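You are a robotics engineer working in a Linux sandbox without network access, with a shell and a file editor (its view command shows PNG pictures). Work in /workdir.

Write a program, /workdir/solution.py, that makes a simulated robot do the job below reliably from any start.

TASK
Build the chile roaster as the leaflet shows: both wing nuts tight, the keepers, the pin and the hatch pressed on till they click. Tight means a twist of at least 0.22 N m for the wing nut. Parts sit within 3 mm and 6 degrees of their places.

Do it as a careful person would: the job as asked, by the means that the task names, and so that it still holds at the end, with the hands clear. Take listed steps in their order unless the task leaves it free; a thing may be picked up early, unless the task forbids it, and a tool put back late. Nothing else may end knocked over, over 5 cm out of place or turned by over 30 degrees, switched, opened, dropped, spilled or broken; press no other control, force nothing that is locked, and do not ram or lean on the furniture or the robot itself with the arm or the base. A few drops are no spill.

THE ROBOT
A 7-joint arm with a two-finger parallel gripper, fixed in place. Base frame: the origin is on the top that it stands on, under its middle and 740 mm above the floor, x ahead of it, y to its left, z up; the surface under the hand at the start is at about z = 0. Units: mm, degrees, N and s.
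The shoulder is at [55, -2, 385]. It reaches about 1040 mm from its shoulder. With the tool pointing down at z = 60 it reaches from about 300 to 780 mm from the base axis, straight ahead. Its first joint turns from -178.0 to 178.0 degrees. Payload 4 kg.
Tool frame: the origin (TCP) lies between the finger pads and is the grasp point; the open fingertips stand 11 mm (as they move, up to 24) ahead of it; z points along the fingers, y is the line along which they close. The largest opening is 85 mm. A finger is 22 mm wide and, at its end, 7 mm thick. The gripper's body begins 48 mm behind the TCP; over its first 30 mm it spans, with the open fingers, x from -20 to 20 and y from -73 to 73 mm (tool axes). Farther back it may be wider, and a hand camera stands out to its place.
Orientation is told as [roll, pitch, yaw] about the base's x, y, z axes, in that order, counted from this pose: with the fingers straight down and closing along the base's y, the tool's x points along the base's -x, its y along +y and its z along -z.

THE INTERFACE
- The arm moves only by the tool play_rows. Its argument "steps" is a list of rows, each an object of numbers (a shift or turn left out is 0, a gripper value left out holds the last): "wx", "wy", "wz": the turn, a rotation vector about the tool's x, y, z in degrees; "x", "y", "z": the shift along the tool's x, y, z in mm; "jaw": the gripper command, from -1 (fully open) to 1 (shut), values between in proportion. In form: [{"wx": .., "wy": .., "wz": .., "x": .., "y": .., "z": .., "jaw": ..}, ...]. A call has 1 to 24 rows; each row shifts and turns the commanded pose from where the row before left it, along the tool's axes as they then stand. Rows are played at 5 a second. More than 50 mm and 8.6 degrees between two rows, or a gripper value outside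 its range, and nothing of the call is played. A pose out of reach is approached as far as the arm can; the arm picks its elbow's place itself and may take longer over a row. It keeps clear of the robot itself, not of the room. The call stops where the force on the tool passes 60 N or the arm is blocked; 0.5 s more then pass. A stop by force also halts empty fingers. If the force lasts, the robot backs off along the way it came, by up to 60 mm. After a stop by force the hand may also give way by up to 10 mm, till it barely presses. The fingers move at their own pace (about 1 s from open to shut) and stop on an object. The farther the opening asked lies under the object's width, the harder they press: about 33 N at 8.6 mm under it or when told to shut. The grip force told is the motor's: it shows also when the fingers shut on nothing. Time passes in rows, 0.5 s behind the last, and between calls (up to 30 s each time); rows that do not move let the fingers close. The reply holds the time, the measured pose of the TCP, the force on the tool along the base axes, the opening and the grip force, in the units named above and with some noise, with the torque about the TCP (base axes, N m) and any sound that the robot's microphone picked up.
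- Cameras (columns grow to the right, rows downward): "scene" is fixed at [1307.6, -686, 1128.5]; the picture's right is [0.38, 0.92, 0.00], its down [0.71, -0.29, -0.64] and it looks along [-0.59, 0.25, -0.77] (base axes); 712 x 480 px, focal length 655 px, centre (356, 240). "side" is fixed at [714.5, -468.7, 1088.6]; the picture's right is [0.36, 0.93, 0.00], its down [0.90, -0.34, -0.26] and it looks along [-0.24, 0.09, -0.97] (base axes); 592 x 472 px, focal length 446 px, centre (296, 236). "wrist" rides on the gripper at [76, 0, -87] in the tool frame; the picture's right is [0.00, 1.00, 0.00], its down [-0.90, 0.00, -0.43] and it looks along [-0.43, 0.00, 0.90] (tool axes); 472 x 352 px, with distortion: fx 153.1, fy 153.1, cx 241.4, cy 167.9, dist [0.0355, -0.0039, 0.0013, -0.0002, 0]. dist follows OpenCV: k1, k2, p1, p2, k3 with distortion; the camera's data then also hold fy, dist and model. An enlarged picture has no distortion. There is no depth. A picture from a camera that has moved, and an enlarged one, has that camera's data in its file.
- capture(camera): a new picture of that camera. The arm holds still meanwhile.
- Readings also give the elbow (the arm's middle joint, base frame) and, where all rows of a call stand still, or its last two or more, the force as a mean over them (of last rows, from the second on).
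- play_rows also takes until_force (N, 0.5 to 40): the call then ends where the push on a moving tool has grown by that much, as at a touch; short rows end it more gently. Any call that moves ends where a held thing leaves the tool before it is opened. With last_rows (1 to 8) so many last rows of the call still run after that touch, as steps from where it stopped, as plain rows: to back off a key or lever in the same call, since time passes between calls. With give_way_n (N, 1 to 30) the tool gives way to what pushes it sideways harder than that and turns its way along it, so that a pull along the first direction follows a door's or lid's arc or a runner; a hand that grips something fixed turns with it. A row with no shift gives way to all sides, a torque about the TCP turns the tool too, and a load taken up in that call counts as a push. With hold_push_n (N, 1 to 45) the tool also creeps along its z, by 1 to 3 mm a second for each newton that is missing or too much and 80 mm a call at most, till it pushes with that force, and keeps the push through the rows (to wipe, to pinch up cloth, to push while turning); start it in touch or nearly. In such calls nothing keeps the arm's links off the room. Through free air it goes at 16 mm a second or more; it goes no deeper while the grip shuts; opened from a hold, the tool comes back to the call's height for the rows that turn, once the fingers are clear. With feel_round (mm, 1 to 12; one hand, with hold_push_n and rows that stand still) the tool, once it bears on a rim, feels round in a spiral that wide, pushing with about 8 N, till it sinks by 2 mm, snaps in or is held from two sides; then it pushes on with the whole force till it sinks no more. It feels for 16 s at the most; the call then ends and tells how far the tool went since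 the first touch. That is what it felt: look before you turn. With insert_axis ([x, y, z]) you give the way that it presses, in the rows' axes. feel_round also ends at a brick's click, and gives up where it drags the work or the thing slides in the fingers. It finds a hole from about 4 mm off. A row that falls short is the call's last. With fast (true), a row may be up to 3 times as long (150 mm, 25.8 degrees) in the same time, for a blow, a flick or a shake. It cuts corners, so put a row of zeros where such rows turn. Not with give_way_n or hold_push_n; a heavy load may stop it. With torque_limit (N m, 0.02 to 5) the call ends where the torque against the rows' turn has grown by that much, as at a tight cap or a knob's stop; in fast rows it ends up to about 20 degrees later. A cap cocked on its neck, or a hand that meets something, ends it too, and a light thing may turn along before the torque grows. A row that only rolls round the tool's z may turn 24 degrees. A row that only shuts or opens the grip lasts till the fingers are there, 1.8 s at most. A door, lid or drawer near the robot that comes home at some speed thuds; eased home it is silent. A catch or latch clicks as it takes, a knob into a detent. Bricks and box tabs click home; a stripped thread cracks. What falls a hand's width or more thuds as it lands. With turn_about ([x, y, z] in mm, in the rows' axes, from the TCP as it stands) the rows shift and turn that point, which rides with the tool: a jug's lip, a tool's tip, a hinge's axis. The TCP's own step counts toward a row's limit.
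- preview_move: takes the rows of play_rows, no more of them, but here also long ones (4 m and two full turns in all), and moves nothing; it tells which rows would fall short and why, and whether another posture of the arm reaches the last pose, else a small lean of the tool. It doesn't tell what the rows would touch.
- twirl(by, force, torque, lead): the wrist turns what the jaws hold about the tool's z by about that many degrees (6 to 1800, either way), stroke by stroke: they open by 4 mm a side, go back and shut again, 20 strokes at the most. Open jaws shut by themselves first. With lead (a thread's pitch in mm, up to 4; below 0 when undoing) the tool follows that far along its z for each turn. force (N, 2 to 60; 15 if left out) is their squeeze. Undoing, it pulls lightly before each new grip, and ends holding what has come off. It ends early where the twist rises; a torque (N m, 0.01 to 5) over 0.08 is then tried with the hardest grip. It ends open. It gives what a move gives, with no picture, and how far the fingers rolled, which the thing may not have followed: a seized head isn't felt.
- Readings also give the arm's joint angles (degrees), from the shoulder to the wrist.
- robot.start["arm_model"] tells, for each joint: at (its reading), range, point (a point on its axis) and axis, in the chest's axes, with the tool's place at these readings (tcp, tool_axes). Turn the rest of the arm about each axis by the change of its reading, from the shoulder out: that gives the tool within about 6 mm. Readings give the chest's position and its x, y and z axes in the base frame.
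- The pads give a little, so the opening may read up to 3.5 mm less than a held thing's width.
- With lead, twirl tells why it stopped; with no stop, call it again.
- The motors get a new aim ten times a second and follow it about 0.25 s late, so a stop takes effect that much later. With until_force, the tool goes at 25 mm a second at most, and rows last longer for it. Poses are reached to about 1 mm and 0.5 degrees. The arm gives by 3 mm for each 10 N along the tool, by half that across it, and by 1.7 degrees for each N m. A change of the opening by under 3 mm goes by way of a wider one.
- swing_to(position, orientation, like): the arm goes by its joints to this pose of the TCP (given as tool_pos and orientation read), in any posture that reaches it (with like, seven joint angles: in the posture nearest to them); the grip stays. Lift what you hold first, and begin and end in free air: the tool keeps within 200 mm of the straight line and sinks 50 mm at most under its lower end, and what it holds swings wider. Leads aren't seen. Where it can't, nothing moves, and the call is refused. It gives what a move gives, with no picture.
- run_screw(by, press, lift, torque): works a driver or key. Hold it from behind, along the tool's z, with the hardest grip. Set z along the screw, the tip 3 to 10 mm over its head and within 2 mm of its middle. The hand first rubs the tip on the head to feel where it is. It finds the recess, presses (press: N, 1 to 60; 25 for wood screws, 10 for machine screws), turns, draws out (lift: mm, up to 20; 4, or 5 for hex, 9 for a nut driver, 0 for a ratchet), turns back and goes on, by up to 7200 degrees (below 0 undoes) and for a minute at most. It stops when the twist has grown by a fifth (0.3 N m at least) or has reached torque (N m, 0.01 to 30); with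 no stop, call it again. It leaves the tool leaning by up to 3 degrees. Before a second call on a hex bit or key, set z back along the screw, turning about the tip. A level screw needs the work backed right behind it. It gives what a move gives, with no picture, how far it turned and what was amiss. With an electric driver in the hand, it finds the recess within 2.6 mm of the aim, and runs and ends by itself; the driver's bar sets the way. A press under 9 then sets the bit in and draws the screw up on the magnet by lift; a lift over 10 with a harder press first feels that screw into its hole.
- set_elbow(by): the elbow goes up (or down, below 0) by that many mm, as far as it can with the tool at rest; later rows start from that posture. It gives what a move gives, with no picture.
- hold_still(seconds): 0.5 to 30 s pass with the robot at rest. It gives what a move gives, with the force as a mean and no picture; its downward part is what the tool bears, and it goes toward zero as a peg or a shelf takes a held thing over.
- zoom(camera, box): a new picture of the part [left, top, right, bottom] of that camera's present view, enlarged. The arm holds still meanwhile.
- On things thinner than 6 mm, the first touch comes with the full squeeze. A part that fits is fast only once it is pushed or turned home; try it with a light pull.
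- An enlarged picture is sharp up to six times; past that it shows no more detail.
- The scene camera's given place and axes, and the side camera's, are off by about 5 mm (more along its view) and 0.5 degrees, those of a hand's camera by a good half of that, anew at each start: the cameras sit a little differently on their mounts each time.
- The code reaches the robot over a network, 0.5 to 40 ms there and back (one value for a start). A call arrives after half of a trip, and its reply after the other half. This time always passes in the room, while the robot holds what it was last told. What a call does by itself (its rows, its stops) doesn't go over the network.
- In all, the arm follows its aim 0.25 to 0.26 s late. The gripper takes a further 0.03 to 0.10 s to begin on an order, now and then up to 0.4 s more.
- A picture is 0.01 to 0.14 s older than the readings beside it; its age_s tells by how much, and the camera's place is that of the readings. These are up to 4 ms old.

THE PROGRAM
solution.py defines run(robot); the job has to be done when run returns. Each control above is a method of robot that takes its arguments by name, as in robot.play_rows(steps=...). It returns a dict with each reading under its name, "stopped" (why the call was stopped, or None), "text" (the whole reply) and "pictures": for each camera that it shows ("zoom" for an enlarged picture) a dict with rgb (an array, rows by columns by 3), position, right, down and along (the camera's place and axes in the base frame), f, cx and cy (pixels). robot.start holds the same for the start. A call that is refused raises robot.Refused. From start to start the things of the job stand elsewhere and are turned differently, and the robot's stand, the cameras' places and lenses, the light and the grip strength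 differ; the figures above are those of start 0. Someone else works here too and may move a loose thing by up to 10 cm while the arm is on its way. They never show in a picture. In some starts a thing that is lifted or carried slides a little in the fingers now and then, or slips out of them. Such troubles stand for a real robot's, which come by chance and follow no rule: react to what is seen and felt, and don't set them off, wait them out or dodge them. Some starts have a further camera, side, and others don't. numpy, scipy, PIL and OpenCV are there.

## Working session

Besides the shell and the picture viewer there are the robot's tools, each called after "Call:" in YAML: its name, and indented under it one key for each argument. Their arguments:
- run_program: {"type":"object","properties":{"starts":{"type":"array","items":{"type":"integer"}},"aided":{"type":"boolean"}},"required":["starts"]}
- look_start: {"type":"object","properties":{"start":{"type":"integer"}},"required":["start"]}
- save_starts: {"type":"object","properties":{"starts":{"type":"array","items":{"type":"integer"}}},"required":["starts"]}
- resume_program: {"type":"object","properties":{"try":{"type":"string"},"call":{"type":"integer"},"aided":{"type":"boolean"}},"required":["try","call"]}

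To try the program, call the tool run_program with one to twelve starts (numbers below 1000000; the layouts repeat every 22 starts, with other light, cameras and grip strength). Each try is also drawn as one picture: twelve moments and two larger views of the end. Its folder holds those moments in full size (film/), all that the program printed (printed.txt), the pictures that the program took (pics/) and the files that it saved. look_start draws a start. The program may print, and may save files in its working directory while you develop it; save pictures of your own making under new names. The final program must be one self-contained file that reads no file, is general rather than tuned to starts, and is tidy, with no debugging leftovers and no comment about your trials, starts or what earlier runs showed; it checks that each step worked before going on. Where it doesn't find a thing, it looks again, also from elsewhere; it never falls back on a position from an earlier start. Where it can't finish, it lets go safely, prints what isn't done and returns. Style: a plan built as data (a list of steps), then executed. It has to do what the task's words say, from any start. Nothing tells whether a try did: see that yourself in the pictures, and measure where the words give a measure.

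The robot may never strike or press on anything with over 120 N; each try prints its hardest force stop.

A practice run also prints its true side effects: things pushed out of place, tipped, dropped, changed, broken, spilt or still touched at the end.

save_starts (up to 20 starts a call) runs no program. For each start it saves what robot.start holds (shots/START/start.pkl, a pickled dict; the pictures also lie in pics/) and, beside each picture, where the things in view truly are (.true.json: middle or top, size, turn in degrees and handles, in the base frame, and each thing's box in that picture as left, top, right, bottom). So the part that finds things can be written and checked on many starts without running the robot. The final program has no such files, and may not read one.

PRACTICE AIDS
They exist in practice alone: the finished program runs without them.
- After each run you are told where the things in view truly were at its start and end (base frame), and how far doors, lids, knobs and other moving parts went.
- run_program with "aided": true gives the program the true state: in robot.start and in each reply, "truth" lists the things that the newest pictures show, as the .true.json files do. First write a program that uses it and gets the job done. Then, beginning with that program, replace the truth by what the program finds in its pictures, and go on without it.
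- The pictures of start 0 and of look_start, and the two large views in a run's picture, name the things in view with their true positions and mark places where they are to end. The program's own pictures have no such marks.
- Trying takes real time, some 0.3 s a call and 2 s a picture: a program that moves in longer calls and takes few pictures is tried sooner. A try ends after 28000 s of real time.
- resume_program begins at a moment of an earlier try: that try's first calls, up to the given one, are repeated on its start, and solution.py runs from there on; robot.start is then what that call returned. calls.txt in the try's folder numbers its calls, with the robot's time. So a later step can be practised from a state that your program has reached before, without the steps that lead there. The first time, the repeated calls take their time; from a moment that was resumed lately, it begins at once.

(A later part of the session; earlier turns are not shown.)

View /workdir/runs/043_start136/film.png

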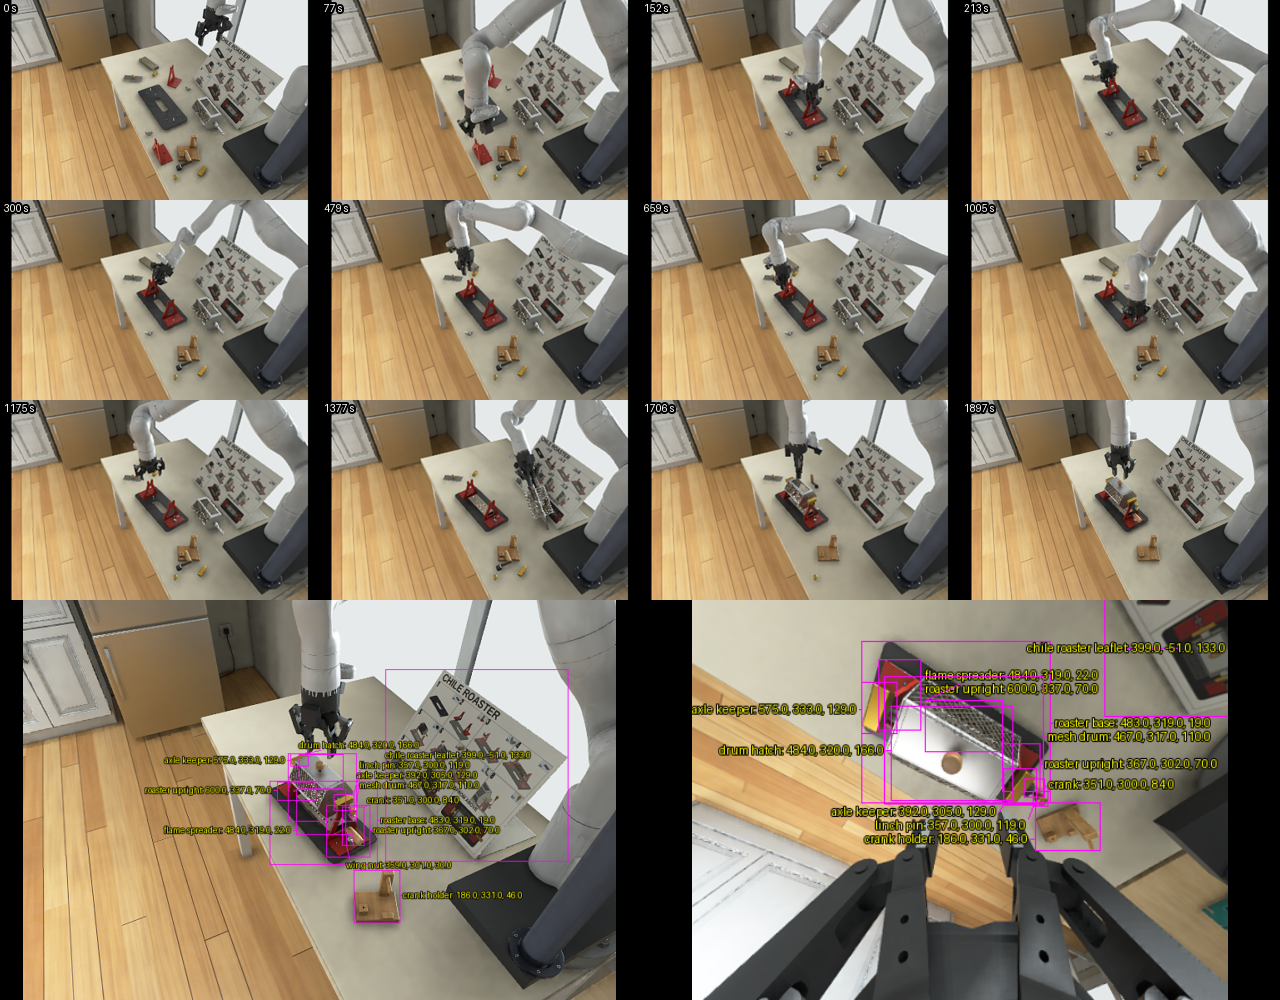

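```bash
cd /workdir; cat src/a_geometry.py src/c_vision.py; sed -n 1,110p src/b_models.py
```

```text
import collections
import contextlib
import functools
import heapq
import itertools
import random
import re
from dataclasses import dataclass, field, replace

import cv2
import numpy as np
from scipy.spatial import ConvexHull
from scipy.spatial.transform import Rotation

cv2.setNumThreads(1)

# ----------------------------------------------------------------------------
# Frames: a pose is a 4 x 4 matrix; lengths are in mm and angles in degrees.
# ----------------------------------------------------------------------------

X, Y, Z = np.eye(3)
ORIGIN = np.eye(4)


def shift(*p):
    T = ORIGIN.copy()
    T[:3, 3] = np.ravel(p)
    return T


def turn(axis, angle=1.0):
    T = ORIGIN.copy()
    T[:3, :3] = cv2.Rodrigues(np.radians(np.asarray(axis, float) * angle))[0]
    return T


def turn_about(point, axis, angle=1.0):
    return shift(point) @ turn(axis, angle) @ shift(-np.asarray(point, float))


def inverse(T):
    U = ORIGIN.copy()
    U[:3, :3] = T[:3, :3].T
    U[:3, 3] = -T[:3, :3].T @ T[:3, 3]
    return U


def apply(T, points):
    return np.asarray(points, float) @ T[:3, :3].T + T[:3, 3]


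def rotvec(T):
    return Rotation.from_matrix(T[:3, :3]).as_rotvec(degrees=True)


def norm(v):
    return np.sqrt(np.einsum("...i,...i", v, v))


def cross(a, b):
    (ax, ay, az), (bx, by, bz) = np.transpose(a), np.transpose(b)
    return np.array([ay * bz - az * by, az * bx - ax * bz, ax * by - ay * bx]).T


def unit(v):
    return v / np.maximum(norm(v), 1e-9)[..., None]


def angle_between(a, b):
    return np.degrees(np.arccos(np.clip(np.dot(unit(a), unit(b)), -1, 1)))


def wrap(angle):
    return (angle + 180) % 360 - 180


def frame(y, z, origin=(0, 0, 0)):
    """The pose with this z axis and, as nearly as can be, this y axis."""
    T, z = shift(origin), unit(np.asarray(z, float))
    x = unit(cross(y, z))
    T[:3, :3] = np.array([x, cross(z, x), z]).T
    return T


def placed(T, position):
    """The pose T, moved without turning to the given position."""
    return shift(np.asarray(position, float) - T[:3, 3]) @ T


def blend(A, B, t):
    """The pose a share t of the way from A to B."""
    return placed(A @ turn(rotvec(inverse(A) @ B), t), (1 - t) * A[:3, 3] + t * B[:3, 3])


def apart(A, B):
    """The distance and the angle between two poses."""
    return norm(A[:3, 3] - B[:3, 3]), norm(rotvec(inverse(A) @ B))


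def evenly(items, count):
    return items[np.linspace(0, len(items) - 1, count).astype(int)]


def thinned(poses, angle):
    """The fewest of these poses after the first that lie no more than this angle apart."""
    kept = [poses[0]]
    for pose, following in zip(poses[1:], poses[2:]):
        if apart(kept[-1], following)[1] > angle:
            kept.append(pose)
    return [*kept[1:], poses[-1]]


# ----------------------------------------------------------------------------
# Shapes: unions of convex pieces, with the edges that a camera can see.
# ----------------------------------------------------------------------------


def box(x, y, z):
    return np.array(list(itertools.product(x, y, z)), float)


def prism(outline, axis, span):
    """A convex outline drawn out along the axis with this index."""
    return np.array([np.insert(np.array(p, float), axis, h) for h in span for p in outline])


def circle(radius, centre=(0, 0), n=16):
    a = (np.arange(n) + 0.5) * 2 * np.pi / n
    return np.c_[np.cos(a), np.sin(a)] * radius + centre


def lathe(profile, axis, centre=(0, 0), n=16):
    """A turned piece from (place along the axis, radius) pairs."""
    return np.vstack([prism(circle(r, centre, n), axis, [h]) for h, r in profile])


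def rounded(half_x, half_y, radius):
    ring = circle(radius, n=24)
    return ring + np.sign(ring) * (half_x - radius, half_y - radius)


def mirrored(outline):
    return [(-a, b) for a, b in outline]


class Shape:
    """pieces: (material, corners) pairs; marks: (closed line, normal of its face) pairs."""

    def __init__(self, pieces, marks=(), step=2.5):
        self.pieces = pieces
        self.corners = np.vstack([corners for _, corners in pieces])
        self.low, self.high = self.corners.min(0), self.corners.max(0)
        self.middle, self.radius = (self.low + self.high) / 2, norm(self.high - self.low) / 2
        self.marks, self.step = marks, step
        self.hulls = [ConvexHull(corners) for _, corners in pieces]
        planes = [np.unique(hull.equations.round(4) + 0.0, axis=0) for hull in self.hulls]
        self.planes = np.vstack(planes).astype(np.float32)
        self.first = np.cumsum([0] + [len(p) for p in planes[:-1]])

    def distance(self, points):
        """A lower bound of each point's distance from the shape, negative inside."""
        height = self.planes[:, :3] @ points.T.astype(np.float32) + self.planes[:, 3:]
        return np.maximum.reduceat(height, self.first).min(0)

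    def hides(self, points, eye, slack=0.25):
        """Whether the shape lies between each point and the eye."""
        here = self.planes[:, :3] @ points.T.astype(np.float32) + self.planes[:, 3:] + slack
        there = self.planes[:, :3] @ eye.astype(np.float32)[:, None] + self.planes[:, 3:] + slack
        t = here / np.where(here == there, 1e-9, here - there)
        enter = np.where(here > 0, np.where(there > 0, 2, t), 0)
        leave = np.where((here <= 0) & (there > 0), t, 1)
        return (np.maximum.reduceat(enter, self.first) < np.minimum.reduceat(leave, self.first)).any(0)

    def edges(self):
        """Samples along all edges: point, direction, both face normals, whether sharp, and whether a fine detail."""
        lines = []
        for hull in self.hulls:
            sharp_from = 25 if len(hull.points) < 24 else 60
            for face, others in enumerate(hull.neighbors):
                for k, other in enumerate(others):
                    n1, n2 = hull.equations[[face, other], :3]
                    if other > face and n1 @ n2 < 0.9995:
                        a, b = hull.points[np.delete(hull.simplices[face], k)]
                        lines.append((a, b, n1, n2, angle_between(n1, n2) > sharp_from, False))
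        for line, normal in self.marks:
            fine = np.ptp(line, axis=0).max() < self.radius / 5
            lines += [(a, b, normal, normal, True, fine) for a, b in zip(line, np.roll(line, 1, 0))]
        a, b, n1, n2, sharp, fine = map(np.array, zip(*lines))
        count = np.maximum(1, norm(b - a) // self.step).astype(int)
        i = np.repeat(np.arange(len(a)), count)
        t = np.concatenate([(np.arange(n) + 0.5) / n for n in count])[:, None]
        P, D, n1, n2, sharp = a[i] + t * (b - a)[i], unit(b - a)[i], n1[i], n2[i], sharp[i]
        is_mark = (n1 == n2).all(1)
        side = cross(D, n1)
        inside = sum(self.distance(P + u * n1 + v * side) < 0 for u, v in circle(0.4, n=12))
        seam = (inside == 6) & (np.sum(n1 * n2, 1) < 0.9) | (inside > 10)
        keep = is_mark | ~seam
        return P[keep], D[keep], n1[keep], n2[keep], sharp[keep], fine[i][keep]

    def facing(self, eye):
        """The numbers of the edge samples that face the eye, and which of all samples are on a rim."""
        P, D, n1, n2, sharp, _ = self.edges
        front1, front2 = np.sum((eye - P) * n1, 1) > 0, np.sum((eye - P) * n2, 1) > 0
        i = np.flatnonzero((front1 != front2) | (sharp & front1))
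        return i[norm(cross(D[i], unit(P[i] - eye))) > 0.25], front1 != front2

    def skin(self):
        """Samples over the outer faces: point, normal and material."""
        rng, parts = np.random.default_rng(0), []
        cell = max(self.step, np.sqrt(sum(hull.area for hull in self.hulls) / 900))
        for (material, _), hull in zip(self.pieces, self.hulls):
            corners = hull.points[hull.simplices]
            area = norm(cross(corners[:, 1] - corners[:, 0], corners[:, 2] - corners[:, 0]))
            i = rng.choice(len(area), int(hull.area / cell ** 2) + 4, p=area / area.sum())
            P = np.einsum("nk,nkd->nd", rng.dirichlet((1, 1, 1), len(i)), corners[i])
            parts.append((P, hull.equations[i, :3], np.full(len(i), material)))
        P, N, material = (np.concatenate(column) for column in zip(*parts))
        keep = self.distance(P + 0.3 * N) > 0
        return P[keep], N[keep], material[keep]

    def cloud(self):
        """Points on corners and edges, where a first touch comes."""
        points = np.vstack([self.corners, self.edges[0]])
        return points[np.unique(points // (1.5 * self.step), axis=0, return_index=True)[1]]


def gap(one, pose, other, other_pose, within):
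    """The distance between two placed shapes, if it is under within."""
    least, relative = within, inverse(other_pose) @ pose
    for a, b, T in ((one, other, relative), (other, one, inverse(relative))):
        points = T[:3, :3] @ a.cloud.T + T[:3, 3:]
        near = np.abs(points - b.middle[:, None]) < (b.high - b.middle + within)[:, None]
        near = near[0] & near[1] & near[2]
        if near.any():
            least = min(least, b.distance(points[:, near].T).min())
    return least


# ----------------------------------------------------------------------------
# Fitting shapes to pictures by their edges.
# ----------------------------------------------------------------------------


@dataclass(eq=False)
class Camera:
    """How far a camera's given pose may be off, the weight of its pictures, and its correction in its own axes."""
    doubt: tuple
    trust: float = 1.0
    fix: np.ndarray = field(default_factory=lambda: np.eye(4))


class View:
    """One undistorted picture, with the things that may hide others in it."""

    def __init__(self, picture, camera, blockers=()):
        self.rgb = np.ascontiguousarray(picture["rgb"], np.uint8)
        self.given = shift(picture["position"])
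        axes = np.array([picture[key] for key in ("right", "down", "along")]).T
        self.given[:3, :3] = Rotation.from_matrix(axes).as_matrix()
        self.f, self.centre = picture["f"], np.array([picture["cx"], picture["cy"]]) - 0.5
        self.size = np.array(self.rgb.shape[1::-1])
        self.camera, self.blockers = camera, list(blockers)

    @property
    def pose(self):
        return self.given @ self.camera.fix

    def project(self, points):
        """Pixels and depths of points."""
        P = apply(inverse(self.pose), points)
        depth = np.maximum(P[..., 2], 1.0)
        return P[..., :2] / depth[..., None] * self.f + self.centre, depth

    def lift(self, pixels, height):
        """The points at this height that the pixels show."""
        pose = self.pose
        xy = (np.asarray(pixels, float) - self.centre) / self.f
        ray = xy @ pose[:3, :2].T + pose[:3, 2]
        return pose[:3, 3] + ray * ((height - pose[2, 3]) / np.minimum(ray[..., 2:], -0.05))

    def contains(self, pixels, margin=3):
        return ((pixels >= margin) & (pixels < self.size - margin)).all(-1)

    def unblocked(self, points, others=()):
        """Which points nothing hides; others are further (shape, pose) pairs."""
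        eye, free = self.pose[:3, 3], np.ones(len(points), bool)
        ray = unit(points - eye)
        for shape, pose in [*self.blockers, *others]:
            near = free & (norm(cross(ray, apply(pose, shape.middle) - eye)) < shape.radius)
            if near.any():
                back = inverse(pose)
                free[near] = ~shape.hides(apply(back, points[near]), apply(back, eye))
        return free

    def outline(self, shape, pose, others=(), most=450):
        """The shape's visible edge samples: points and directions in its own frame."""
        P, D = shape.edges[:2]
        i, rim = shape.facing(apply(inverse(pose), self.pose[:3, 3]))
        i = i[self.contains(self.project(apply(pose, P[i]))[0])]
        i = evenly(i, min(most, len(i)))
        i = i[self.unblocked(apply(pose, P[i]), [(shape, pose), *others])]
        return P[i], D[i], rim[i]

    def normals(self, points, directions):
        """Pixels and depths of edge samples, with their unit normals in the picture."""
        pixels, depth = self.project(points)
        along = unit(self.project(points + 0.1 * directions)[0] - pixels)
        return pixels, depth, np.c_[-along[:, 1], along[:, 0]]

    def steps(self, pixels, normals, reach, keep=5):
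        """Offsets and strengths of the clearest changes of colour along each normal."""
        stride = max(1.0, reach / 24)
        offsets = np.arange(-int(reach / stride) - 2, int(reach / stride) + 3) * stride
        low, high = np.maximum([pixels.min(0) - reach - 8, pixels.max(0) + reach + 8], 0).astype(int)
        image = np.sqrt(self.rgb[low[1]:high[1], low[0]:high[0]].astype(np.float32) + 12)
        image, line = cv2.GaussianBlur(image, (0, 0), 0.6 * stride), 0
        for side in (-2.0, -1.0, 0.0, 1.0, 2.0):
            start = pixels - low + side * np.c_[normals[:, 1], -normals[:, 0]]
            grid = (start[:, None] + offsets[:, None] * normals[:, None]).astype(np.float32)
            line = line + cv2.remap(image, grid, None, cv2.INTER_LINEAR, borderMode=cv2.BORDER_REPLICATE) / 5
        slope = norm(line[:, 2:] - line[:, :-2])
        before, here, after = slope[:, :-2], slope[:, 1:-1], slope[:, 2:]
        strength = np.where((here > before) & (here >= after), here - 0.7 * np.median(slope, 1)[:, None], 0)
        place = offsets[2:-2] + stride * (after - before) / np.maximum(4 * here - 2 * before - 2 * after, 1e-6)
        best = np.argsort(-strength, 1)[:, :keep]
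        return np.take_along_axis(place, best, 1), np.maximum(np.take_along_axis(strength, best, 1), 0)


@dataclass(eq=False)
class Body:
    """A shape at a pose. doubt: how far it may be off, as turns about its pivot and shifts in the given axes.

    riders are further (shape, pose in the body's frame) pairs that go along with it.
    """
    shape: Shape
    pose: np.ndarray
    doubt: tuple = (0.01, 0.01, 10, 10, 10, 0.01)
    axes: np.ndarray = field(default_factory=lambda: np.eye(3))
    riders: tuple = ()
    pivot: np.ndarray = None
    support: float = 0.0
    samples: int = 0

    @property
    def centre(self):
        return apply(self.pose, self.shape.middle if self.pivot is None else self.pivot)

    @property
    def parts(self):
        return [(self.shape, self.pose), *((shape, self.pose @ pose) for shape, pose in self.riders)]


def match(view, body, others, reach):
    """Pairs the body's visible edge samples with candidate edges in the picture."""
    parts, lines = body.parts, []
    for i, (shape, pose) in enumerate(parts):
        P, D, rim = view.outline(shape, pose, [*others, *parts[:i], *parts[i + 1:]])
        lines.append((apply(pose, P), D @ pose[:3, :3].T, rim))
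    points, directions, rim = (np.concatenate(column) for column in zip(*lines))
    if len(points) < 6:
        return None
    P, (pixels, depth, normals) = apply(inverse(body.pose), points), view.normals(points, directions)
    offsets, strength = view.steps(pixels, normals, max(4.0, reach * view.f / depth.mean()))
    trust = strength ** 2 / (strength ** 2 + 0.35 ** 2) * (0.4 + 0.6 * strength / (strength.max(1)[:, None] + 1e-6))
    return P, normals, np.sum(pixels * normals, 1)[:, None] + offsets, trust * np.where(rim, 1, 0.6)[:, None]


def residuals(view, body, matched, spread):
    """Each sample's miss of its edge in mm, its weight, and how the miss grows as the point moves."""
    P, normals, targets, trust = matched
    points, pose = apply(body.pose, P), view.pose
    pixels, depth = view.project(points)
    scale = depth / view.f
    misses = (np.sum(pixels * normals, 1)[:, None] - targets) * scale[:, None]
    width = np.hypot(spread, 0.7 * scale)
    odds = trust * np.exp(-0.5 * (misses / width[:, None]) ** 2)
    total = odds.sum(1)
    miss = (odds * misses).sum(1) / (total + 1e-9)
    weight = total / (total + 0.25) / width ** 2
    slant = np.sum((pixels - view.centre) * normals, 1) / view.f
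    return points, miss, weight, np.c_[normals, -slant] @ pose[:3, :3].T, width


def fit(bodies, views, others=(), cameras=(), reach=6.0):
    """Moves the bodies, and corrects the cameras, until the edges lie on those in the views."""
    unknowns = [*bodies, *cameras]
    prior = 1 / np.concatenate([np.array(u.doubt, float) for u in unknowns]) ** 2
    moved = np.zeros(len(prior))
    stages = [r for r in (reach, reach / 2, reach / 4) if r > 1.6] + [1.2, 0.8]
    for stage in stages:
        pairs = [(view, b, match(view, body, [p for o in bodies if o is not body for p in o.parts] + list(others), stage))
                 for view in views for b, body in enumerate(bodies)]
        pairs = [pair for pair in pairs if pair[2] is not None]
        for spread in np.array([0.55, 0.5, 0.42, 0.35, 0.3, 0.25]) * stage:
            H, g = np.diag(prior), prior * moved
            for view, b, matched in pairs:
                body = bodies[b]
                points, miss, weight, grow, _ = residuals(view, body, matched, spread)
                J = np.zeros((len(miss), len(prior)))
                lever = np.radians(cross(points - body.centre, grow))
                J[:, 6 * b:6 * b + 6] = np.c_[lever @ body.axes, grow @ body.axes]
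                for c, camera in enumerate(cameras, len(bodies)):
                    if camera is view.camera:
                        pose = view.pose
                        lever = np.radians(cross(points - pose[:3, 3], grow))
                        J[:, 6 * c:6 * c + 6] = -np.c_[lever @ pose[:3, :3], grow @ pose[:3, :3]]
                weight = weight * min(1, 40 / len(miss)) ** 0.5 * min(1, stage / 8) * view.camera.trust
                H, g = H + J.T @ (J * weight[:, None]), g + J.T @ (miss * weight)
            step = -np.linalg.solve(H, g)
            moved += step
            for body, (w, v) in zip(bodies, step.reshape(-1, 2, 3)):
                body.pose = shift(body.axes @ v) @ turn_about(body.centre, body.axes @ w) @ body.pose
            for camera, (w, v) in zip(cameras, step.reshape(-1, 2, 3)[len(bodies):]):
                camera.fix = camera.fix @ shift(v) @ turn(w)
    for b, body in enumerate(bodies):
        hits = [residuals(view, body, matched, 0.35) for view, k, matched in pairs if k == b]
        hits = np.concatenate([weight * width ** 2 for _, _, weight, _, width in hits] or [np.zeros(0)])
        body.samples, body.support = len(hits), np.sum(hits > 0.35) / max(len(hits), 25)


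# ----------------------------------------------------------------------------
# The parts of the kit, what stands near them, and the robot's own outline.
# ----------------------------------------------------------------------------

PLATE_TOP = 14.0     # upper face of the base
STUD_X = 126.0       # studs, from the middle of the base
STUD_TOP = 31.5
FOOT_TOP = 19.0      # upper face of an upright's foot on the base
FORK_X = 93.0
FORK_TOP = 126.0
KEEPER_Z = 120.0     # lower face of a keeper on its fork
AXLE_Z = 110.0
HUB_X = 105.0        # inner face of the crank's hub on the axle
HOLE_X = 129.2       # the pin's hole in the axle
AXLE_END = 139.0


def flat(outline, height):
    return prism(outline, 2, [height]), Z


def make_base():
    pieces = [("dark", prism(rounded(155, 70, 15), 2, (10.2, PLATE_TOP)))]
    for s in (-1, 1):
        pieces.append(("steel", lathe([(14, 2.9), (30.5, 2.9), (STUD_TOP, 2.1)], 2, (s * STUD_X, 0), 12)))
        pieces.append(("steel", lathe([(14, 2.9), (35.8, 2.9), (38.2, 2.1)], 2, (s * 64, 0), 12)))
        for t in (-1, 1):
            pieces.append(("steel", lathe([(14, 2.4), (19, 2.4), (22.3, 1.6)], 2, (s * 110, t * 30), 12)))
    return Shape(pieces, [flat(rounded(52.1, 18.1, 12.6), PLATE_TOP)], 4)


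def make_upright():
    """Origin: under the stud's hole. The foot points along x."""
    plate = (-35.9, -30.1)
    leg = [(45, 4.8), (16.9, 87.3), (0, 87.3), (0, 82.8), (32.9, 4.8)]
    prong = [(16.9, 87.3), (16.9, 112), (8.3, 112), (4.7, 104), (4.7, 87.3)]
    pieces = [box((-35.9, 20), (-45, 45), (0, 4.8)), box(plate, (-35, 35), (4.8, 17.5)), box(plate, (-16.9, 16.9), (74, 92))]
    pieces += [prism(outline, 0, plate) for outline in (leg, mirrored(leg), prong, mirrored(prong))]
    holes = [flat(circle(r, centre), 4.8) for r, centre in ((3.6, (0, 0)), (3, (-16, 30)), (3, (-16, -30)))]
    return Shape([("red", piece) for piece in pieces], holes)


def make_nut():
    wing = [(6.6, 3), (11.7, 4.1), (17.8, 12), (17.9, 20.5), (16.8, 22), (12, 22), (6.1, 12.3)]
    pieces = [lathe([(0, 7.6), (12.2, 6.4)], 2, n=20)] + [prism(w, 1, (-1.6, 1.6)) for w in (wing, mirrored(wing))]
    bore = [flat(circle(3.4), 12.2), (prism(circle(3.4), 2, [0]), -Z)]
    return Shape([("steel", piece) for piece in pieces], bore, 1.2)


def make_spreader():
    pieces = [box((-74.9, 74.9), (-26.9, 26.9), (13.9, 16))]
    pieces += [box((-74.9, 74.9), (s * 26.9, s * 24.8), (0, 13.9)) for s in (-1, 1)]
    holes = [circle(3.9, (s * 64, 0), 8) for s in (-1, 1)]
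    holes += [circle(3, (12 * i, 14 * j), 8) for i in range(-4, 5) for j in (-1, 0, 1)]
    marks = [flat(hole, 16) for hole in holes] + [(prism(hole, 2, [13.9]), -Z) for hole in holes]
    return Shape([("tan", piece) for piece in pieces], marks, 3)


def make_drum():
    """Origin: the middle of the cage. The square end of the axle points along x."""
    hexagon = [(52.7 * np.cos(a), 52.7 * np.sin(a)) for a in np.radians(np.arange(0, 360, 60))]
    square = np.vstack([box((103, 135), (-4.1, 4.1), (-4.1, 4.1)), box([AXLE_END], (-3, 3), (-3, 3))])
    pieces = [("mesh", prism(hexagon, 0, (-65, 65))), ("steel", square)]
    for s in (-1, 1):
        pieces.append(("steel", lathe([(s * 65, 7.9), (s * 88.7, 7.9)], 0)))
        pieces.append(("steel", lathe([(s * 88.7, 3.9), (s * 103.5, 3.9)], 0)))
    opening = [(-52.4, -19.1), (52.4, -19.1), (52.4, 19.1), (-52.4, 19.1)]
    return Shape(pieces, [flat(opening, 45.7), flat(circle(2.2, (HOLE_X, 0), 12), 4.1)], 3)


def make_crank():
    """Origin: the hub's inner face. The handle points along x and the arm hangs along -z."""
    bore = [(-5, -5), (5, -5), (5, 5), (-5, 5)]
    handle = [(14.8, 5.8), (22.2, 9.2), (59.2, 9.2), (64, 8.3), (65.5, 6.3)]
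    return Shape([("dark", lathe([(0, 10.1), (1, 11.1), (14, 11.1), (15, 10.1)], 0, n=20)),
                  ("dark", box((9.9, 14.8), (-6.8, 6.8), (-56.7, -8))),
                  ("wood", lathe(handle, 0, (0, -50), 20))],
                 [(prism(bore, 0, [0]), -X), (prism(bore, 0, [15]), X)], 2)


def make_pin():
    """Origin: the tip. The head is up."""
    return Shape([("steel", lathe([(0, 1.1), (1.5, 1.7), (14, 1.7)], 2, n=12)),
                  ("gold", lathe([(14, 4.8), (15, 4.8), (17, 3.4)], 2)),
                  ("gold", lathe([(17, 3.4), (22.5, 3.4)], 2)),
                  ("gold", lathe([(22.5, 3.4), (26.2, 6.9), (35.7, 6.9), (37.2, 6)], 2, n=20))], step=1.2)


def make_hatch():
    return Shape([("steel", box((-57.9, 57.9), (-23.7, 23.7), (6.8, 8.3))),
                  ("steel", box((-51, 51), (-18, 18), (0, 6.8))),
                  ("dark", lathe([(8.3, 4.9), (14, 4.9)], 2)),
                  ("wood", lathe([(14, 7), (16.2, 10), (28.2, 10), (30.1, 8.5)], 2, n=20))])


def make_holder():
    pieces = [box((-35, 35), (-45, 45), (0, 11)), box((-34.7, -21.2), (8.2, 31.8), (11, 92)),
              lathe([(-21.2, 4.2), (13.8, 4.2)], 0, (20, 80)), box((6.2, 23.8), (-38.9, -21.2), (11, 28)),
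              box((22.5, 34.9), (8.4, 31.6), (11, 19.3))]
    return Shape([("wood", piece) for piece in pieces], [flat(circle(2.2, (15, -30), 12), 28)])


def make_leaflet():
    """Origin: the middle of the lower edge. The printed side faces -y."""
    lean = shift(0, 0, 2) @ turn(X, 60)
    panels = [(-200 + 101 * i, 8 + 87.5 * j) for i in range(4) for j in (1, 2)] + [(-200, 8)]
    frames = [[(x, y), (x + 101, y), (x + 101, y + 87.5), (x, y + 87.5)] for x, y in panels]
    frames.append([(-99, 8), (204, 8), (204, 95.5), (-99, 95.5)])
```

```bash
cd /workdir; cat src/f_grips.py src/f_search.py
```

```text
# ----------------------------------------------------------------------------
# How parts rest and are gripped, and the search for grips that lead a part to its place.
# ----------------------------------------------------------------------------

STAND_OFF = 70.0     # the hand comes in along its fingers from this far
REGRIP_COST = 12.0
STANDING = ("base", "holder", "leaflet")     # these are always found upright on the table


def resting(kind, down):
    """The pose over the origin of a part that lies on the face of its hull nearest to this direction."""
    shape = SHAPES[kind]
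    faces = ConvexHull(shape.corners).equations[:, :3]
    down = faces[np.argmax(faces @ unit(np.array(down, float)))] if np.count_nonzero(down) > 1 else down
    pose = turn(unit(cross(down, -Z) + 1e-6 * X), angle_between(down, -Z)) @ shift(-shape.middle)
    return shift(0, 0, -lowest([(shape, pose)])) @ pose


def make_rests():
    """For each part, the firm poses that it may be put down in, and others that it may be found in."""
    faces = {
        "upright": ([-Z, -X, (0, 0.97, 0.25), (0, -0.97, 0.25)], [(0.9, 0, 0.45)]),
        "nut": ([-Z], [(0.3, 0.95, 0.1), (-0.3, 0.95, 0.1), Y, Z]),
        "spreader": ([-Z, Z, Y], []),
        "drum": ([-Z, Z, *((0, s * 0.87, t * 0.5) for s in (-1, 1) for t in (-1, 1))], []),
        "keeper": ([-Z, Z, X], [Y]),
        "crank": ([(0.02, 1, -0.04), (0.02, -1, -0.04), (-0.98, 0, -0.2)], [-Z, -X]),
        "pin": ([X, Z], [-Z]),
        "hatch": ([-Z], [(0, 0.8, 0.6), (0.4, 0, 0.9)]),
    }
    firm, other = ({kind: [resting(kind, down) for down in groups[i]] for kind, groups in faces.items()} for i in (0, 1))
    return firm | {kind: [ORIGIN] for kind in STANDING}, other | {kind: [] for kind in STANDING}


FIRM_RESTS, OTHER_RESTS = make_rests()


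@dataclass(eq=False)
class Grip:
    """pose: the tool in the part's frame. Only a grip that is exact serves to fit the part."""
    pose: np.ndarray
    width: float
    spare: float
    cost: float
    exact: bool


def grips(centre, across, toward, width, depths, leans=range(-165, 181, 15), sides=(0,), spare=(22, 10), cost=0.0, exact=True):
    """Grips that close along across, with the fingertips each of the depths past the centre."""
    for sign, lean, side, (i, depth), (j, extra) in itertools.product((1, -1), leans, sides, enumerate(depths), enumerate(spare)):
        pose = frame(sign * across, apply(turn(across, lean), toward), centre) @ shift(side, 0, depth - tip_reach(width))
        yield Grip(pose, width, min(extra, 85 - width), cost + 0.6 * i + 0.8 * j + abs(side) / 8, exact)


def round_grips(centre, axis, width, depths, **options):
    """The grips across a round piece, from all sides."""
    first = cross(axis, Y)
    return [grip for angle in range(0, 180, 30) for grip in grips(centre, apply(turn(axis, angle), first), -axis, width, depths, **options)]


def make_grips():
    edgewise = (0, -7, 7)
    return {
        "upright": [*grips((-33, 0, 85), X, -Z, 5.8, (14,), spare=(30, 14)),
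                    *grips((-33, 0, 100), Y, -Z, 33.8, (10, 1), cost=2, exact=False),
                    *grips((6, 0, 2.4), Z, -X, 4.8, (12,), range(-60, 61, 15), exact=False),
                    *(grip for s in (-1, 1) for grip in grips((-2, s * 30, 2.4), Z, -s * Y, 4.8, (10,), range(-90, 91, 15), exact=False))],
        "nut": [*grips((0, 0, 8), Y, -Z, 14, (5, 1, -3), range(-60, 61, 15)),
                *grips((0, 0, 16), X, -Z, 35.6, (10, 4), sides=edgewise, cost=0.5)],
        "spreader": [grip for x in (0, -16, 16) for grip in grips((x, 0, 9), Y, -Z, 53.8, (6, 2, -2), cost=abs(x) / 30)]
        + [grip for x in (-52, 52) for grip in grips((x, 0, 9), Y, -Z, 53.8, (6, 2, -2), range(-45, 46, 15), cost=1, exact=False)]
        + [grip for s in (-1, 1) for grip in grips((0, s * 16, 8), Z, -s * Y, 16, (6,), range(-60, 61, 15), exact=False)],
        "drum": [grip for s in (-1, 1) for grip in grips((s * 58.7, 0, 45.7), X, -Z, 12.6, (26, 16), range(-20, 21, 10), spare=(20, 10))]
        + [grip for s in (-1, 1) for grip in round_grips((s * 78, 0, 0), X, 15.8, (9,), leans=(-90, 90), cost=3, exact=False)],
        "keeper": [*grips((0, 0, 10), Y, -Z, 43.8, (7, 3), sides=edgewise),
                   *grips((0, 0, 10), X, -Z, 15.2, (7, 3), sides=edgewise, cost=0.5),
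                   *grips((0, 0, 8.5), Z, X, 17, (5,), exact=False)],
        "crank": [*round_grips((12, 0, 0), X, 22.2, (8, 4), leans=(-90, -75, -60, -45, 45, 60, 75, 90)),
                  *round_grips((38, 0, -50), X, 18.4, (7, 3, -0.5), leans=range(-105, 106, 15), cost=1),
                  *grips((7.5, 0, 0), X, -Z, 15, (8, 4), range(-105, 106, 15), cost=1, exact=False),
                  *round_grips((54, 0, -50), X, 18.4, (10, 5), leans=range(-60, 61, 15), cost=1.5)],
        "pin": [*round_grips((0, 0, 31), Z, 14, (7, 3.5), sides=edgewise), *round_grips((0, 0, 28.5), Z, 14, (5,), cost=1),
                *round_grips((0, 0, 28.5), Z, 14, (5,), leans=(-135, -120, 120, 135), sides=(-6.5, 6.5), exact=False)],
        "hatch": round_grips((0, 0, 22), Z, 20, (10, 6, 2), leans=range(-75, 76, 15))
        + [*grips((0, 0, 7), Y, -Z, 47.4, (5,), sides=(0, -20, 20), cost=2, exact=False)],
        "holder": [*grips((-28, 20, 76), Y, -Z, 23.6, (12,), range(-60, 61, 15))],
    }


GRIPS = make_grips()


def pinch(points, tip):
    """The middle and width of these points, in the tool's axes, short of this depth, and how askew the pads would meet them."""
    points = points[points[:, 2] < tip]
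    low, high = points[:, 1].min(), points[:, 1].max()
    one, other = (points[np.abs(points[:, 1] - side) < 0.7][:, ::2] for side in (low, high))
    offset = np.maximum(0, np.maximum(one.min(0) - other.max(0), other.min(0) - one.max(0)))
    return (low + high) / 2, high - low, norm(offset) / (high - low + 1)


def rough_grips(thing):
    """Grips from above on any piece of a thing, however it lies, that the pads meet squarely and well within their edges."""
    cloud, found = np.vstack([thing.shape.cloud, thing.shape.skin[0]]), []
    slants = [(0, 0), *itertools.product((15, 30, 45), range(0, 360, 45))]
    for (lean, heading), spin in itertools.product(slants, range(0, 180, 12)):
        axes = placed(inverse(thing.pose), 0 * X) @ turn(Z, heading) @ turn(Y, lean) @ turn(Z, spin) @ DOWN
        points = cloud @ axes[:3, :3]
        for x, depth in itertools.product(np.linspace(points[:, 0].min() - 3, points[:, 0].max() + 3, 7), (6, 9, 13, 20)):
            inner, band = (points[np.abs(points[:, 0] - x) < half] for half in (9, 11))
            tip = inner[:, 2].min() + depth
            (y, width, askew), held = pinch(band, tip), pinch(inner, tip - 2)[1]
            if 2.5 < width < min(held + 0.7, 76) and askew < 0.25:
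                cost = 8 * askew + (lean / 32) ** 2 + 12 / depth + abs(x - points[:, 0].mean()) / 15
                pose = axes @ shift(x, y, tip - tip_reach(width))
                found += [Grip(pose @ turn(Z, side), width, spare, cost + 8 / spare, False) for side in (0, 180) for spare in (12, 6)]
    return sorted(found, key=lambda grip: grip.cost + random.random() / 2)


@functools.cache
def suits(kind, grip):
    """Whether the shut hand keeps off the rest of the part; the drum is hollow."""
    return kind == "drum" and grip.exact or gap(hand_at(grip.width + 1), grip.pose, SHAPES[kind], ORIGIN, 1) > -0.2


@dataclass(eq=False)
class Station:
    """A part's place in its host's frame, the direction that it comes in along, and how far it goes in.

    The part may be let go as much as slack short of its place.
    """
    host: Thing
    place: np.ndarray
    along: np.ndarray = field(default_factory=lambda: -Z)
    stroke: float = 25.0
    cost: float = 0.0
    slack: float = 0.0

    @property
    def pose(self):
        return self.host.pose @ self.place

    @property
    def way(self):
        return self.host.pose[:3, :3] @ self.along

    @property
    def release(self):
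        return replace(self, place=shift(-self.slack * self.along) @ self.place)


def awkwardness(cell, thing, station, grip, least=1.4):
    """How tight or strained it is to hold the thing at the station with this grip; None if under least mm are left."""
    tool = station.pose @ grip.pose
    shut, opened = hand_at(grip.width + 1), hand_at(grip.width + grip.spare)
    if lowest([(shut, tool), (opened, tool)]) < least:
        return None
    back, lifted = tool @ shift(0, 0, -STAND_OFF), shift(-station.way * (station.stroke + 15)) @ tool
    postures = [posture(pose) for pose in (tool, back, lifted)]
    if any(q is None or abs(q[6] - postures[0][6]) > 70 for q in postures):
        return None
    shapes = [(opened, tool + t * (back - tool)) for t in (0, 0.2, 0.4, 0.7, 1)]
    shapes += [(shut, tool + t * (lifted - tool)) for t in np.linspace(0, 1, int(station.stroke / 10) + 3)]
    room = cell.room(shapes, 10, [thing])
    if room < least or not all(cell.arm_is_free(q) for q in postures[:2]):
        return None
    q = postures[0]
    return (10 - room) ** 2 / 25 + max(0, abs(q[6]) - 135) / 25 + max(0, 28 - q[3]) / 20 + abs(q[2]) / 50


def can_grip(cell, thing, pose):
    """Whether an easy grip would take the thing at this pose."""
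    station = Station(cell.one("stand"), pose, stroke=6)
    easy = [grip for grip in GRIPS[thing.kind] if grip.cost < 1.5 and grip.pose[:3, 2] @ pose[2, :3] < -0.7]
    return any(suits(thing.kind, grip) and awkwardness(cell, thing, station, grip) is not None for grip in easy)


def find_route(cell, thing, start, stops, goals):
    """The easiest way from start to one of the goals: its cost, its first grip and the station that this leads to.

    The search runs over grips and stations in turn; what a link really costs is worked out when its turn comes.
    """
    family = GRIPS[thing.kind]
    fingers, own = np.array([grip.pose[:3, 2] for grip in family]), np.array([grip.cost for grip in family])
    order, queue, done = itertools.count(), [], set()

    @functools.cache
    def leaning(station):
        lean = np.degrees(np.arccos(np.clip(-fingers @ station.pose[2, :3], -1, 1)))
        return np.where(lean < (92 if station in goals else 66), (lean / 32) ** 2 + station.cost, np.inf)

    def links(node, cost):
        """The links that lead on from a station or a grip's number, the most promising first."""
        if isinstance(node, Station):
            costs = cost + leaning(node) + own
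            for i in np.argsort(costs + to_goal):
                yield costs[i] + to_goal[i], costs[i], i, node, i
        else:
            for group, extra in ((goals * family[node].exact, 0), (stops, REGRIP_COST)):
                for station in sorted(group, key=lambda station: leaning(station)[node]):
                    if leaning(station)[node] < np.inf:
                        yield (cost + extra + leaning(station)[node],) * 2 + (station, station.release, node)

    def offer(source, path):
        link = next(source, None)
        if link is not None and link[0] < 4 * REGRIP_COST:
            heapq.heappush(queue, (link[0], next(order), *link[1:], path, source))

    to_goal = np.min([leaning(goal) for goal in goals], 0) + [0 if grip.exact else np.inf for grip in family]
    to_goal = np.minimum(to_goal, REGRIP_COST)
    offer(links(start, 0.0), ())
    done.add(start)
    best = (np.inf,)
    for tries in itertools.count():
        if not queue or queue[0][0] > best[0] - tries / 120:
            break
        total, _, cost, node, station, i, path, source = heapq.heappop(queue)
        if source is not None:
            offer(source, path)
            extra = awkwardness(cell, thing, station, family[i]) if node not in done and suits(thing.kind, family[i]) else None
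            if extra is not None and node in goals:
                best = min(best, (cost + extra, next(order), family[path[0]], (*path, node)[1]))
            elif extra is not None:
                heapq.heappush(queue, (total + extra, next(order), cost + extra, node, station, i, path, None))
        elif node not in done:
            done.add(node)
            offer(links(node, cost), (*path, node))
    if best[0] == np.inf:
        raise Setback(f"no grip leads the {thing.kind} to its place")
    return best[0], *best[2:]


# ----------------------------------------------------------------------------
# Finding a part anywhere: many guesses, judged by colours and edges, then fitted.
# ----------------------------------------------------------------------------

ON_TABLE = (0.3, 0.3, 8, 6, 6, 0.2)
ANYHOW = (8, 8, 8, 6, 6, 6)
LOOKALIKES = {"drum": (X, 60), "keeper": (Y, 90)}
EDGE_SAMPLES = 48
BEARINGS = np.array([apply(turn(Z, 137.5 * i), (np.sqrt(1 - z * z), 0, z)) for i, z in enumerate(np.linspace(-0.99, 0.99, 120))])

# Brightness, redness and yellowness against the table, and how much they vary.
PAINTS = {
    "dark": ((0.33, -0.02, -0.05), (0.2, 0.14, 0.2)), "red": ((0.55, 0.85, 0.05), (0.4, 0.35, 0.25)),
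    "gold": ((0.7, 0.18, 0.7), (0.5, 0.16, 0.33)), "wood": ((0.72, 0.23, 0.27), (0.4, 0.12, 0.15)),
    "steel": ((0.9, -0.02, -0.07), (0.55, 0.1, 0.15)), "mesh": ((0.7, -0.01, -0.03), (0.5, 0.1, 0.15)),
    "tan": ((0.8, 0.04, 0.0), (0.4, 0.09, 0.12)), "paper": ((0.8, 0.0, 0.0), (0.6, 0.2, 0.2)),
}


def tints(rgb):
    return np.dstack([rgb.mean(2), np.log(rgb[..., 0] / rgb[..., 1]), np.log(rgb[..., 1] / rgb[..., 2])])


@functools.cache
def sketches(shape):
    """What is seen of a shape from each bearing: points on edges and faces, the edges' directions, the faces' paints."""
    (P, D, *_, fine), (S, N, materials) = shape.edges, shape.skin
    names, paint, count = np.unique(materials, return_inverse=True, return_counts=True)
    points, directions, paints = [], [], []
    for bearing in BEARINGS:
        eye = shape.middle + 700 * bearing
        i, rim = shape.facing(eye)
        i = evenly(np.repeat(i, (1 + rim[i]) * ~fine[i]), 150)
        i = evenly(i[~shape.hides(P[i], eye)], EDGE_SAMPLES)
        share = np.cumsum(np.maximum(0, N @ bearing) / np.sqrt(count[paint]))
        j = np.searchsorted(share, np.linspace(0.005, 0.995, 80) * share[-1])
        j = evenly(j[~shape.hides(S[j], eye)], 16)
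        points.append(np.vstack([P[i], S[j]]).T), directions.append(D[i].T), paints.append(paint[j])
    return np.float32(points), np.float32(directions), np.array(paints), names


class Clues:
    """The colours and edges of one view, at grain mm to the pixel, without what the scenery explains."""

    def __init__(self, view, scenery, grain=1.2):
        self.view, self.painted = view, {}
        depth = view.project(view.lift(view.size / 2, 0))[1]
        self.scale = min(1.0, depth / view.f / grain)
        self.per_mm = self.scale * view.f / depth
        self.rgb = cv2.resize(view.rgb, None, fx=self.scale, fy=self.scale, interpolation=cv2.INTER_AREA)
        rgb = self.rgb[::4, ::4].astype(np.float32) + 8
        light, red, yellow = tints(rgb).transpose(2, 0, 1)
        pale = (np.abs(red - 0.04) < 0.12) & (np.abs(yellow - 0.08) < 0.17) | (light == light.max())
        self.white = np.median(rgb[pale & (light >= np.median(light[pale]))], 0)
        image = cv2.GaussianBlur(np.sqrt(self.rgb.astype(np.float32) + 12), (0, 0), 0.7)
        gx, gy = (cv2.Sobel(image, -1, *order) / 8 for order in ((1, 0), (0, 1)))
        self.slopes = cv2.merge([part.sum(2) for part in (gx * gx + gy * gy, gy * gy - gx * gx, -2 * gx * gy)])
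        self.free = np.pad(np.ones(np.subtract(self.rgb.shape[:2], 2), np.uint8), 1)
        self.ledges = np.zeros_like(self.free)
        for shape, pose in view.blockers:
            self.hide(shape, pose, wholly=True)
        for shape, pose in scenery:
            self.hide(shape, pose)

    def paint(self, material):
        """How well each pixel's colour suits this material, from 0 to 255."""
        if material not in self.painted:
            mean, spread = np.float32(PAINTS[material])
            rgb = cv2.GaussianBlur(self.rgb, (0, 0), 0.7).astype(np.float32) + 8
            miss = norm((tints(rgb / self.white) - mean) / spread) / 1.2
            self.painted[material] = (255 / (1 + np.square(miss * miss * miss))).astype(np.uint8)
        return self.painted[material]

    def pixels(self, points):
        return np.clip((self.view.project(points)[0] + 0.5) * self.scale - 0.5, -2e4, 2e4).round().astype(np.int32)

    def hide(self, shape, pose, wholly=False):
        """Takes a known thing out of the search (its outlines, and what has its colour within them) and notes its flat tops."""
        for material, corners in [*shape.pieces, *((None, line) for line, _ in shape.marks)]:
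            points = apply(pose, corners)
            if self.view.project(points)[1].max() > 1:
                hull = cv2.convexHull(self.pixels(points))
                if wholly or material == "paper":
                    cv2.fillConvexPoly(self.free, hull, 0)
                elif material:
                    self.free[cv2.fillConvexPoly(np.zeros_like(self.free), hull, 255) & cv2.erode(self.paint(material), None) > 40] = 0
                    top = points[points[:, 2] > points[:, 2].max() - 2]
                    cv2.fillConvexPoly(self.ledges, cv2.convexHull(self.pixels(top)), round(top[:, 2].mean()))
                cv2.polylines(self.free, [hull], True, 0, int(4 * self.per_mm) + 1)

    def prepare(self, shape):
        """Works out the maps by which guesses at this shape are judged: edge directions, compact blobs and paints."""
        blur, slopes = float(np.clip(shape.radius / 25, 1.0, 4.0) * self.per_mm), self.slopes * self.free[..., None]
        size, mix, diagonal = cv2.split(cv2.GaussianBlur(slopes, (0, 0), blur))
        self.slant = (mix + 1j * diagonal) * self.free / (size + 0.08 / blur)
        window = int(1.5 * shape.radius * self.per_mm) + 1
        size, mix, diagonal = cv2.split(cv2.blur(slopes, (window, window)))
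        self.compact = np.clip((size - np.hypot(mix, diagonal)) / (size + 1 / window) / 0.3, 0, 1)
        self.shape, self.paints = shape, np.array([self.paint(name) * self.free for name in sketches(shape)[3]])

    def seeds(self, material, count, rng):
        """Random pixels of this colour in blobs that no known thing explains, and the height of a ledge near each."""
        weight = np.cumsum(self.free * self.compact ** 3 * self.paint(material), dtype=float)
        rows, columns = np.unravel_index(np.searchsorted(weight, rng.random(count) * weight[-1]), self.free.shape)
        near = rng.normal((rows, columns), 12 * self.per_mm).astype(int)
        return (np.c_[columns, rows] + 0.5) / self.scale - 0.5, self.ledges.take(np.ravel_multi_index(near, self.free.shape, "clip"))

    def judge(self, poses):
        """For each pose: how its edges agree and how much they count, then the same for its colours."""
        view, (points, directions, paints, _) = self.view, sketches(self.shape)
        to_camera = inverse(view.pose) @ poses
        eye = -np.einsum("hji,hj->hi", to_camera[:, :3, :3], to_camera[:, :3, 3])
        k = ((eye - self.shape.middle) @ BEARINGS.T).argmax(1)
        (cx, cy), f = (view.centre + 0.5) * self.scale, view.f * self.scale
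        lens = np.float32([[f, 0, cx], [0, f, cy], [0, 0, 1]] @ to_camera[:, :3])
        u, v, depth = (lens[..., :3] @ points[k] + lens[..., 3:]).transpose(1, 0, 2)
        u, v = u / np.maximum(depth, 1), v / np.maximum(depth, 1)
        rows, columns = self.free.shape
        at = np.clip(v, 0, rows - 1).astype(np.int32) * columns + np.clip(u, 0, columns - 1).astype(np.int32)
        du, dv, dw = (lens[..., :3] @ directions[k]).transpose(1, 0, 2)
        n, free = EDGE_SAMPLES, self.free.take(at)
        du, dv, seen = du - u[:, :n] * dw, dv - v[:, :n] * dw, self.slant.take(at[:, :n])
        slant = np.array([du * du - dv * dv, 2 * du * dv]) / (du * du + dv * dv + 1e-6)
        slant -= 0.7 * slant.mean(2, keepdims=True)
        edges = seen.real * slant[0] + seen.imag * slant[1]
        colours = self.paints.take(at[:, n:] + paints[k] * rows * columns) * self.compact.take(at[:, n:])
        return np.array([edges.mean(1), 0.1 + 0.9 * free[:, :n].mean(1), colours.mean(1) / 255, 0.1 + 0.9 * free[:, n:].mean(1)])


def likeness(clues, poses):
    """How much the views look as if the shape stood at each pose."""
    sums = np.hstack([sum(clue.judge(part) for clue in clues) for part in np.array_split(poses, len(poses) // 1000 + 1)])
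    return np.maximum(0, sums[0] / sums[1]) * sums[2] / sums[3]


def moves(turns, shifts):
    T = np.tile(ORIGIN, (len(turns), 1, 1))
    T[:, :3, :3], T[:, :3, 3] = Rotation.from_rotvec(turns, degrees=True).as_matrix(), shifts
    return T


def guesses(kind, clues, rng, count=13000):
    """Resting poses, on the table or on something, that put a point of the part on a pixel of its colour."""
    rests = np.array(FIRM_RESTS[kind][:1] + FIRM_RESTS[kind] + OTHER_RESTS[kind])
    P, _, materials = SHAPES[kind].skin
    key = min(set(materials), key=list(PAINTS).index)
    poses, n = [], count * min(3, len(rests)) // len(clues)
    for clue in clues:
        (pixels, ledges), lot = clue.seeds(key, n, rng), rng.random(n)
        heights = np.where(lot < 0.12, 125 * rng.random(n) ** 2, ledges * (lot > 0.3)) * (kind not in STANDING)
        T = moves(rng.uniform(-180, 180, (n, 1)) * Z, heights[:, None] * Z) @ rests[rng.integers(len(rests), size=n)]
        points = np.einsum("nij,nj->ni", T[:, :3, :3], rng.choice(P[materials == key], n)) + T[:, :3, 3]
        T[:, :3, 3] += clue.view.lift(pixels, points[:, 2:]) - points
        poses.append(T)
    return np.concatenate(poses)


def scattered(shape, pose, count=60000):
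    """Poses round this one, shifted, tipped and turned."""
    rng = np.random.default_rng(0)
    tipped = moves(rng.normal(0, 35, (count, 3)), rng.normal(apply(pose, shape.middle), 7 + shape.radius / 10, (count, 3)))
    return tipped @ moves(rng.uniform(-180, 180, (count, 1)) * Z, 0) @ placed(pose, 0 * X) @ shift(-shape.middle)


def climb(shape, clues, poses, rng, may_tip):
    """Improves the most promising of the poses; returns the best few, and whether each has left its rest."""
    def floors(poses):
        return (poses[:, 2, :3] @ shape.corners.T).min(1) + poses[:, 2, 3]

    poses = poses[np.argsort(-likeness(clues, poses))[:1500]]
    cells = np.c_[poses[:, :3, 3] / (0.4 * shape.radius), poses[:, :3, :3].reshape(-1, 9) / 0.6].round()
    poses = np.tile(poses[np.sort(np.unique(cells, axis=0, return_index=True)[1])[:60]], (2, 1, 1))
    loose = may_tip & ((np.arange(len(poses)) < len(poses) / 2) | (floors(poses) > 0.5))
    for size, keep in ((1, 80), (0.7, 50), (0.5, 36), (0.4, 30), (0.3, 24), (0.2, 24), (0.12, 24)):
        children = 2400 // len(poses)
        free = np.repeat(loose, children)
        noise = size * rng.normal(size=(len(free), 6)) * np.where(free[:, None], 0.7, (0, 0, 1, 1, 1, 0))
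        noise[::children] = 0
        parents = np.repeat(poses, children, 0)
        middles = parents[:, :3, :3] @ shape.middle + parents[:, :3, 3]
        parents[:, :3, 3] -= middles
        trials = moves(noise[:, :3] * np.clip(600 / shape.radius, 3, 14), middles + noise[:, 3:] * (3 + shape.radius / 20)) @ parents
        trials[:, 2, 3] -= np.minimum(0, floors(trials)) * free
        scores = likeness(clues, trials).reshape(len(poses), children) * np.where(loose, 0.85, 1)[:, None]
        best = np.argsort(-scores.max(1))[:keep]
        poses, loose = trials[best * children + scores[best].argmax(1)], loose[best]
    return poses, loose


def right_way_up(kind, body, views, scenery):
    """Of the turns of a part that look much alike, the one that fits best; upright wins a close call."""
    axis, step = LOOKALIKES.get(kind, (Z, 360))
    poses = [body.pose @ turn_about(body.shape.middle, axis, angle) for angle in range(step, 360, step)]
    bodies = [Body(body.shape, shift(0, 0, lowest(body.parts) - lowest([(body.shape, pose)])) @ pose, body.doubt) for pose in poses]
    for other in bodies:
        fit([other], views, scenery, reach=2)
    return max([body, *bodies], key=lambda body: body.support + 0.04 * (body.pose[2, 2] > 0.9)).pose


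def locate(kind, clues, scenery, allowed, poses=None):
    """How sure the best fit of a part of this kind among the allowed places is, and its pose."""
    shape, rng, views = SHAPES[kind], np.random.default_rng(0), [clue.view for clue in clues]
    for clue in clues:
        clue.prepare(shape)
    poses = guesses(kind, clues, rng) if poses is None else poses
    poses = poses[allowed(poses[:, :3, :3] @ shape.middle + poses[:, :3, 3])]
    tried, found = [], []
    for pose, loose in zip(*climb(shape, clues, poses, rng, kind not in STANDING)) if len(poses) else ():
        alike = [was for other, was in tried if shape.distance(apply(inverse(other) @ pose, shape.cloud)).max() < 3]
        if len(tried) < 7 and loose not in alike and (kind in STANDING or all(gap(shape, pose, *other, 0) > -2.5 for other in scenery)):
            tried.append((pose, loose))
            body = Body(shape, pose, ANYHOW if loose else ON_TABLE)
            fit([body], views, scenery, reach=3 + shape.radius / 25)
            look = likeness(clues, body.pose[None])[0]
            DBG.append((kind, loose, body.support, body.samples, look, body.pose))
            found.append((body.support * look ** 0.25 * (0.9 if loose else 1), body))
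    score, body = max(found, key=lambda option: option[0], default=(0.0, None))
    return score, body and right_way_up(kind, body, views, scenery)
```

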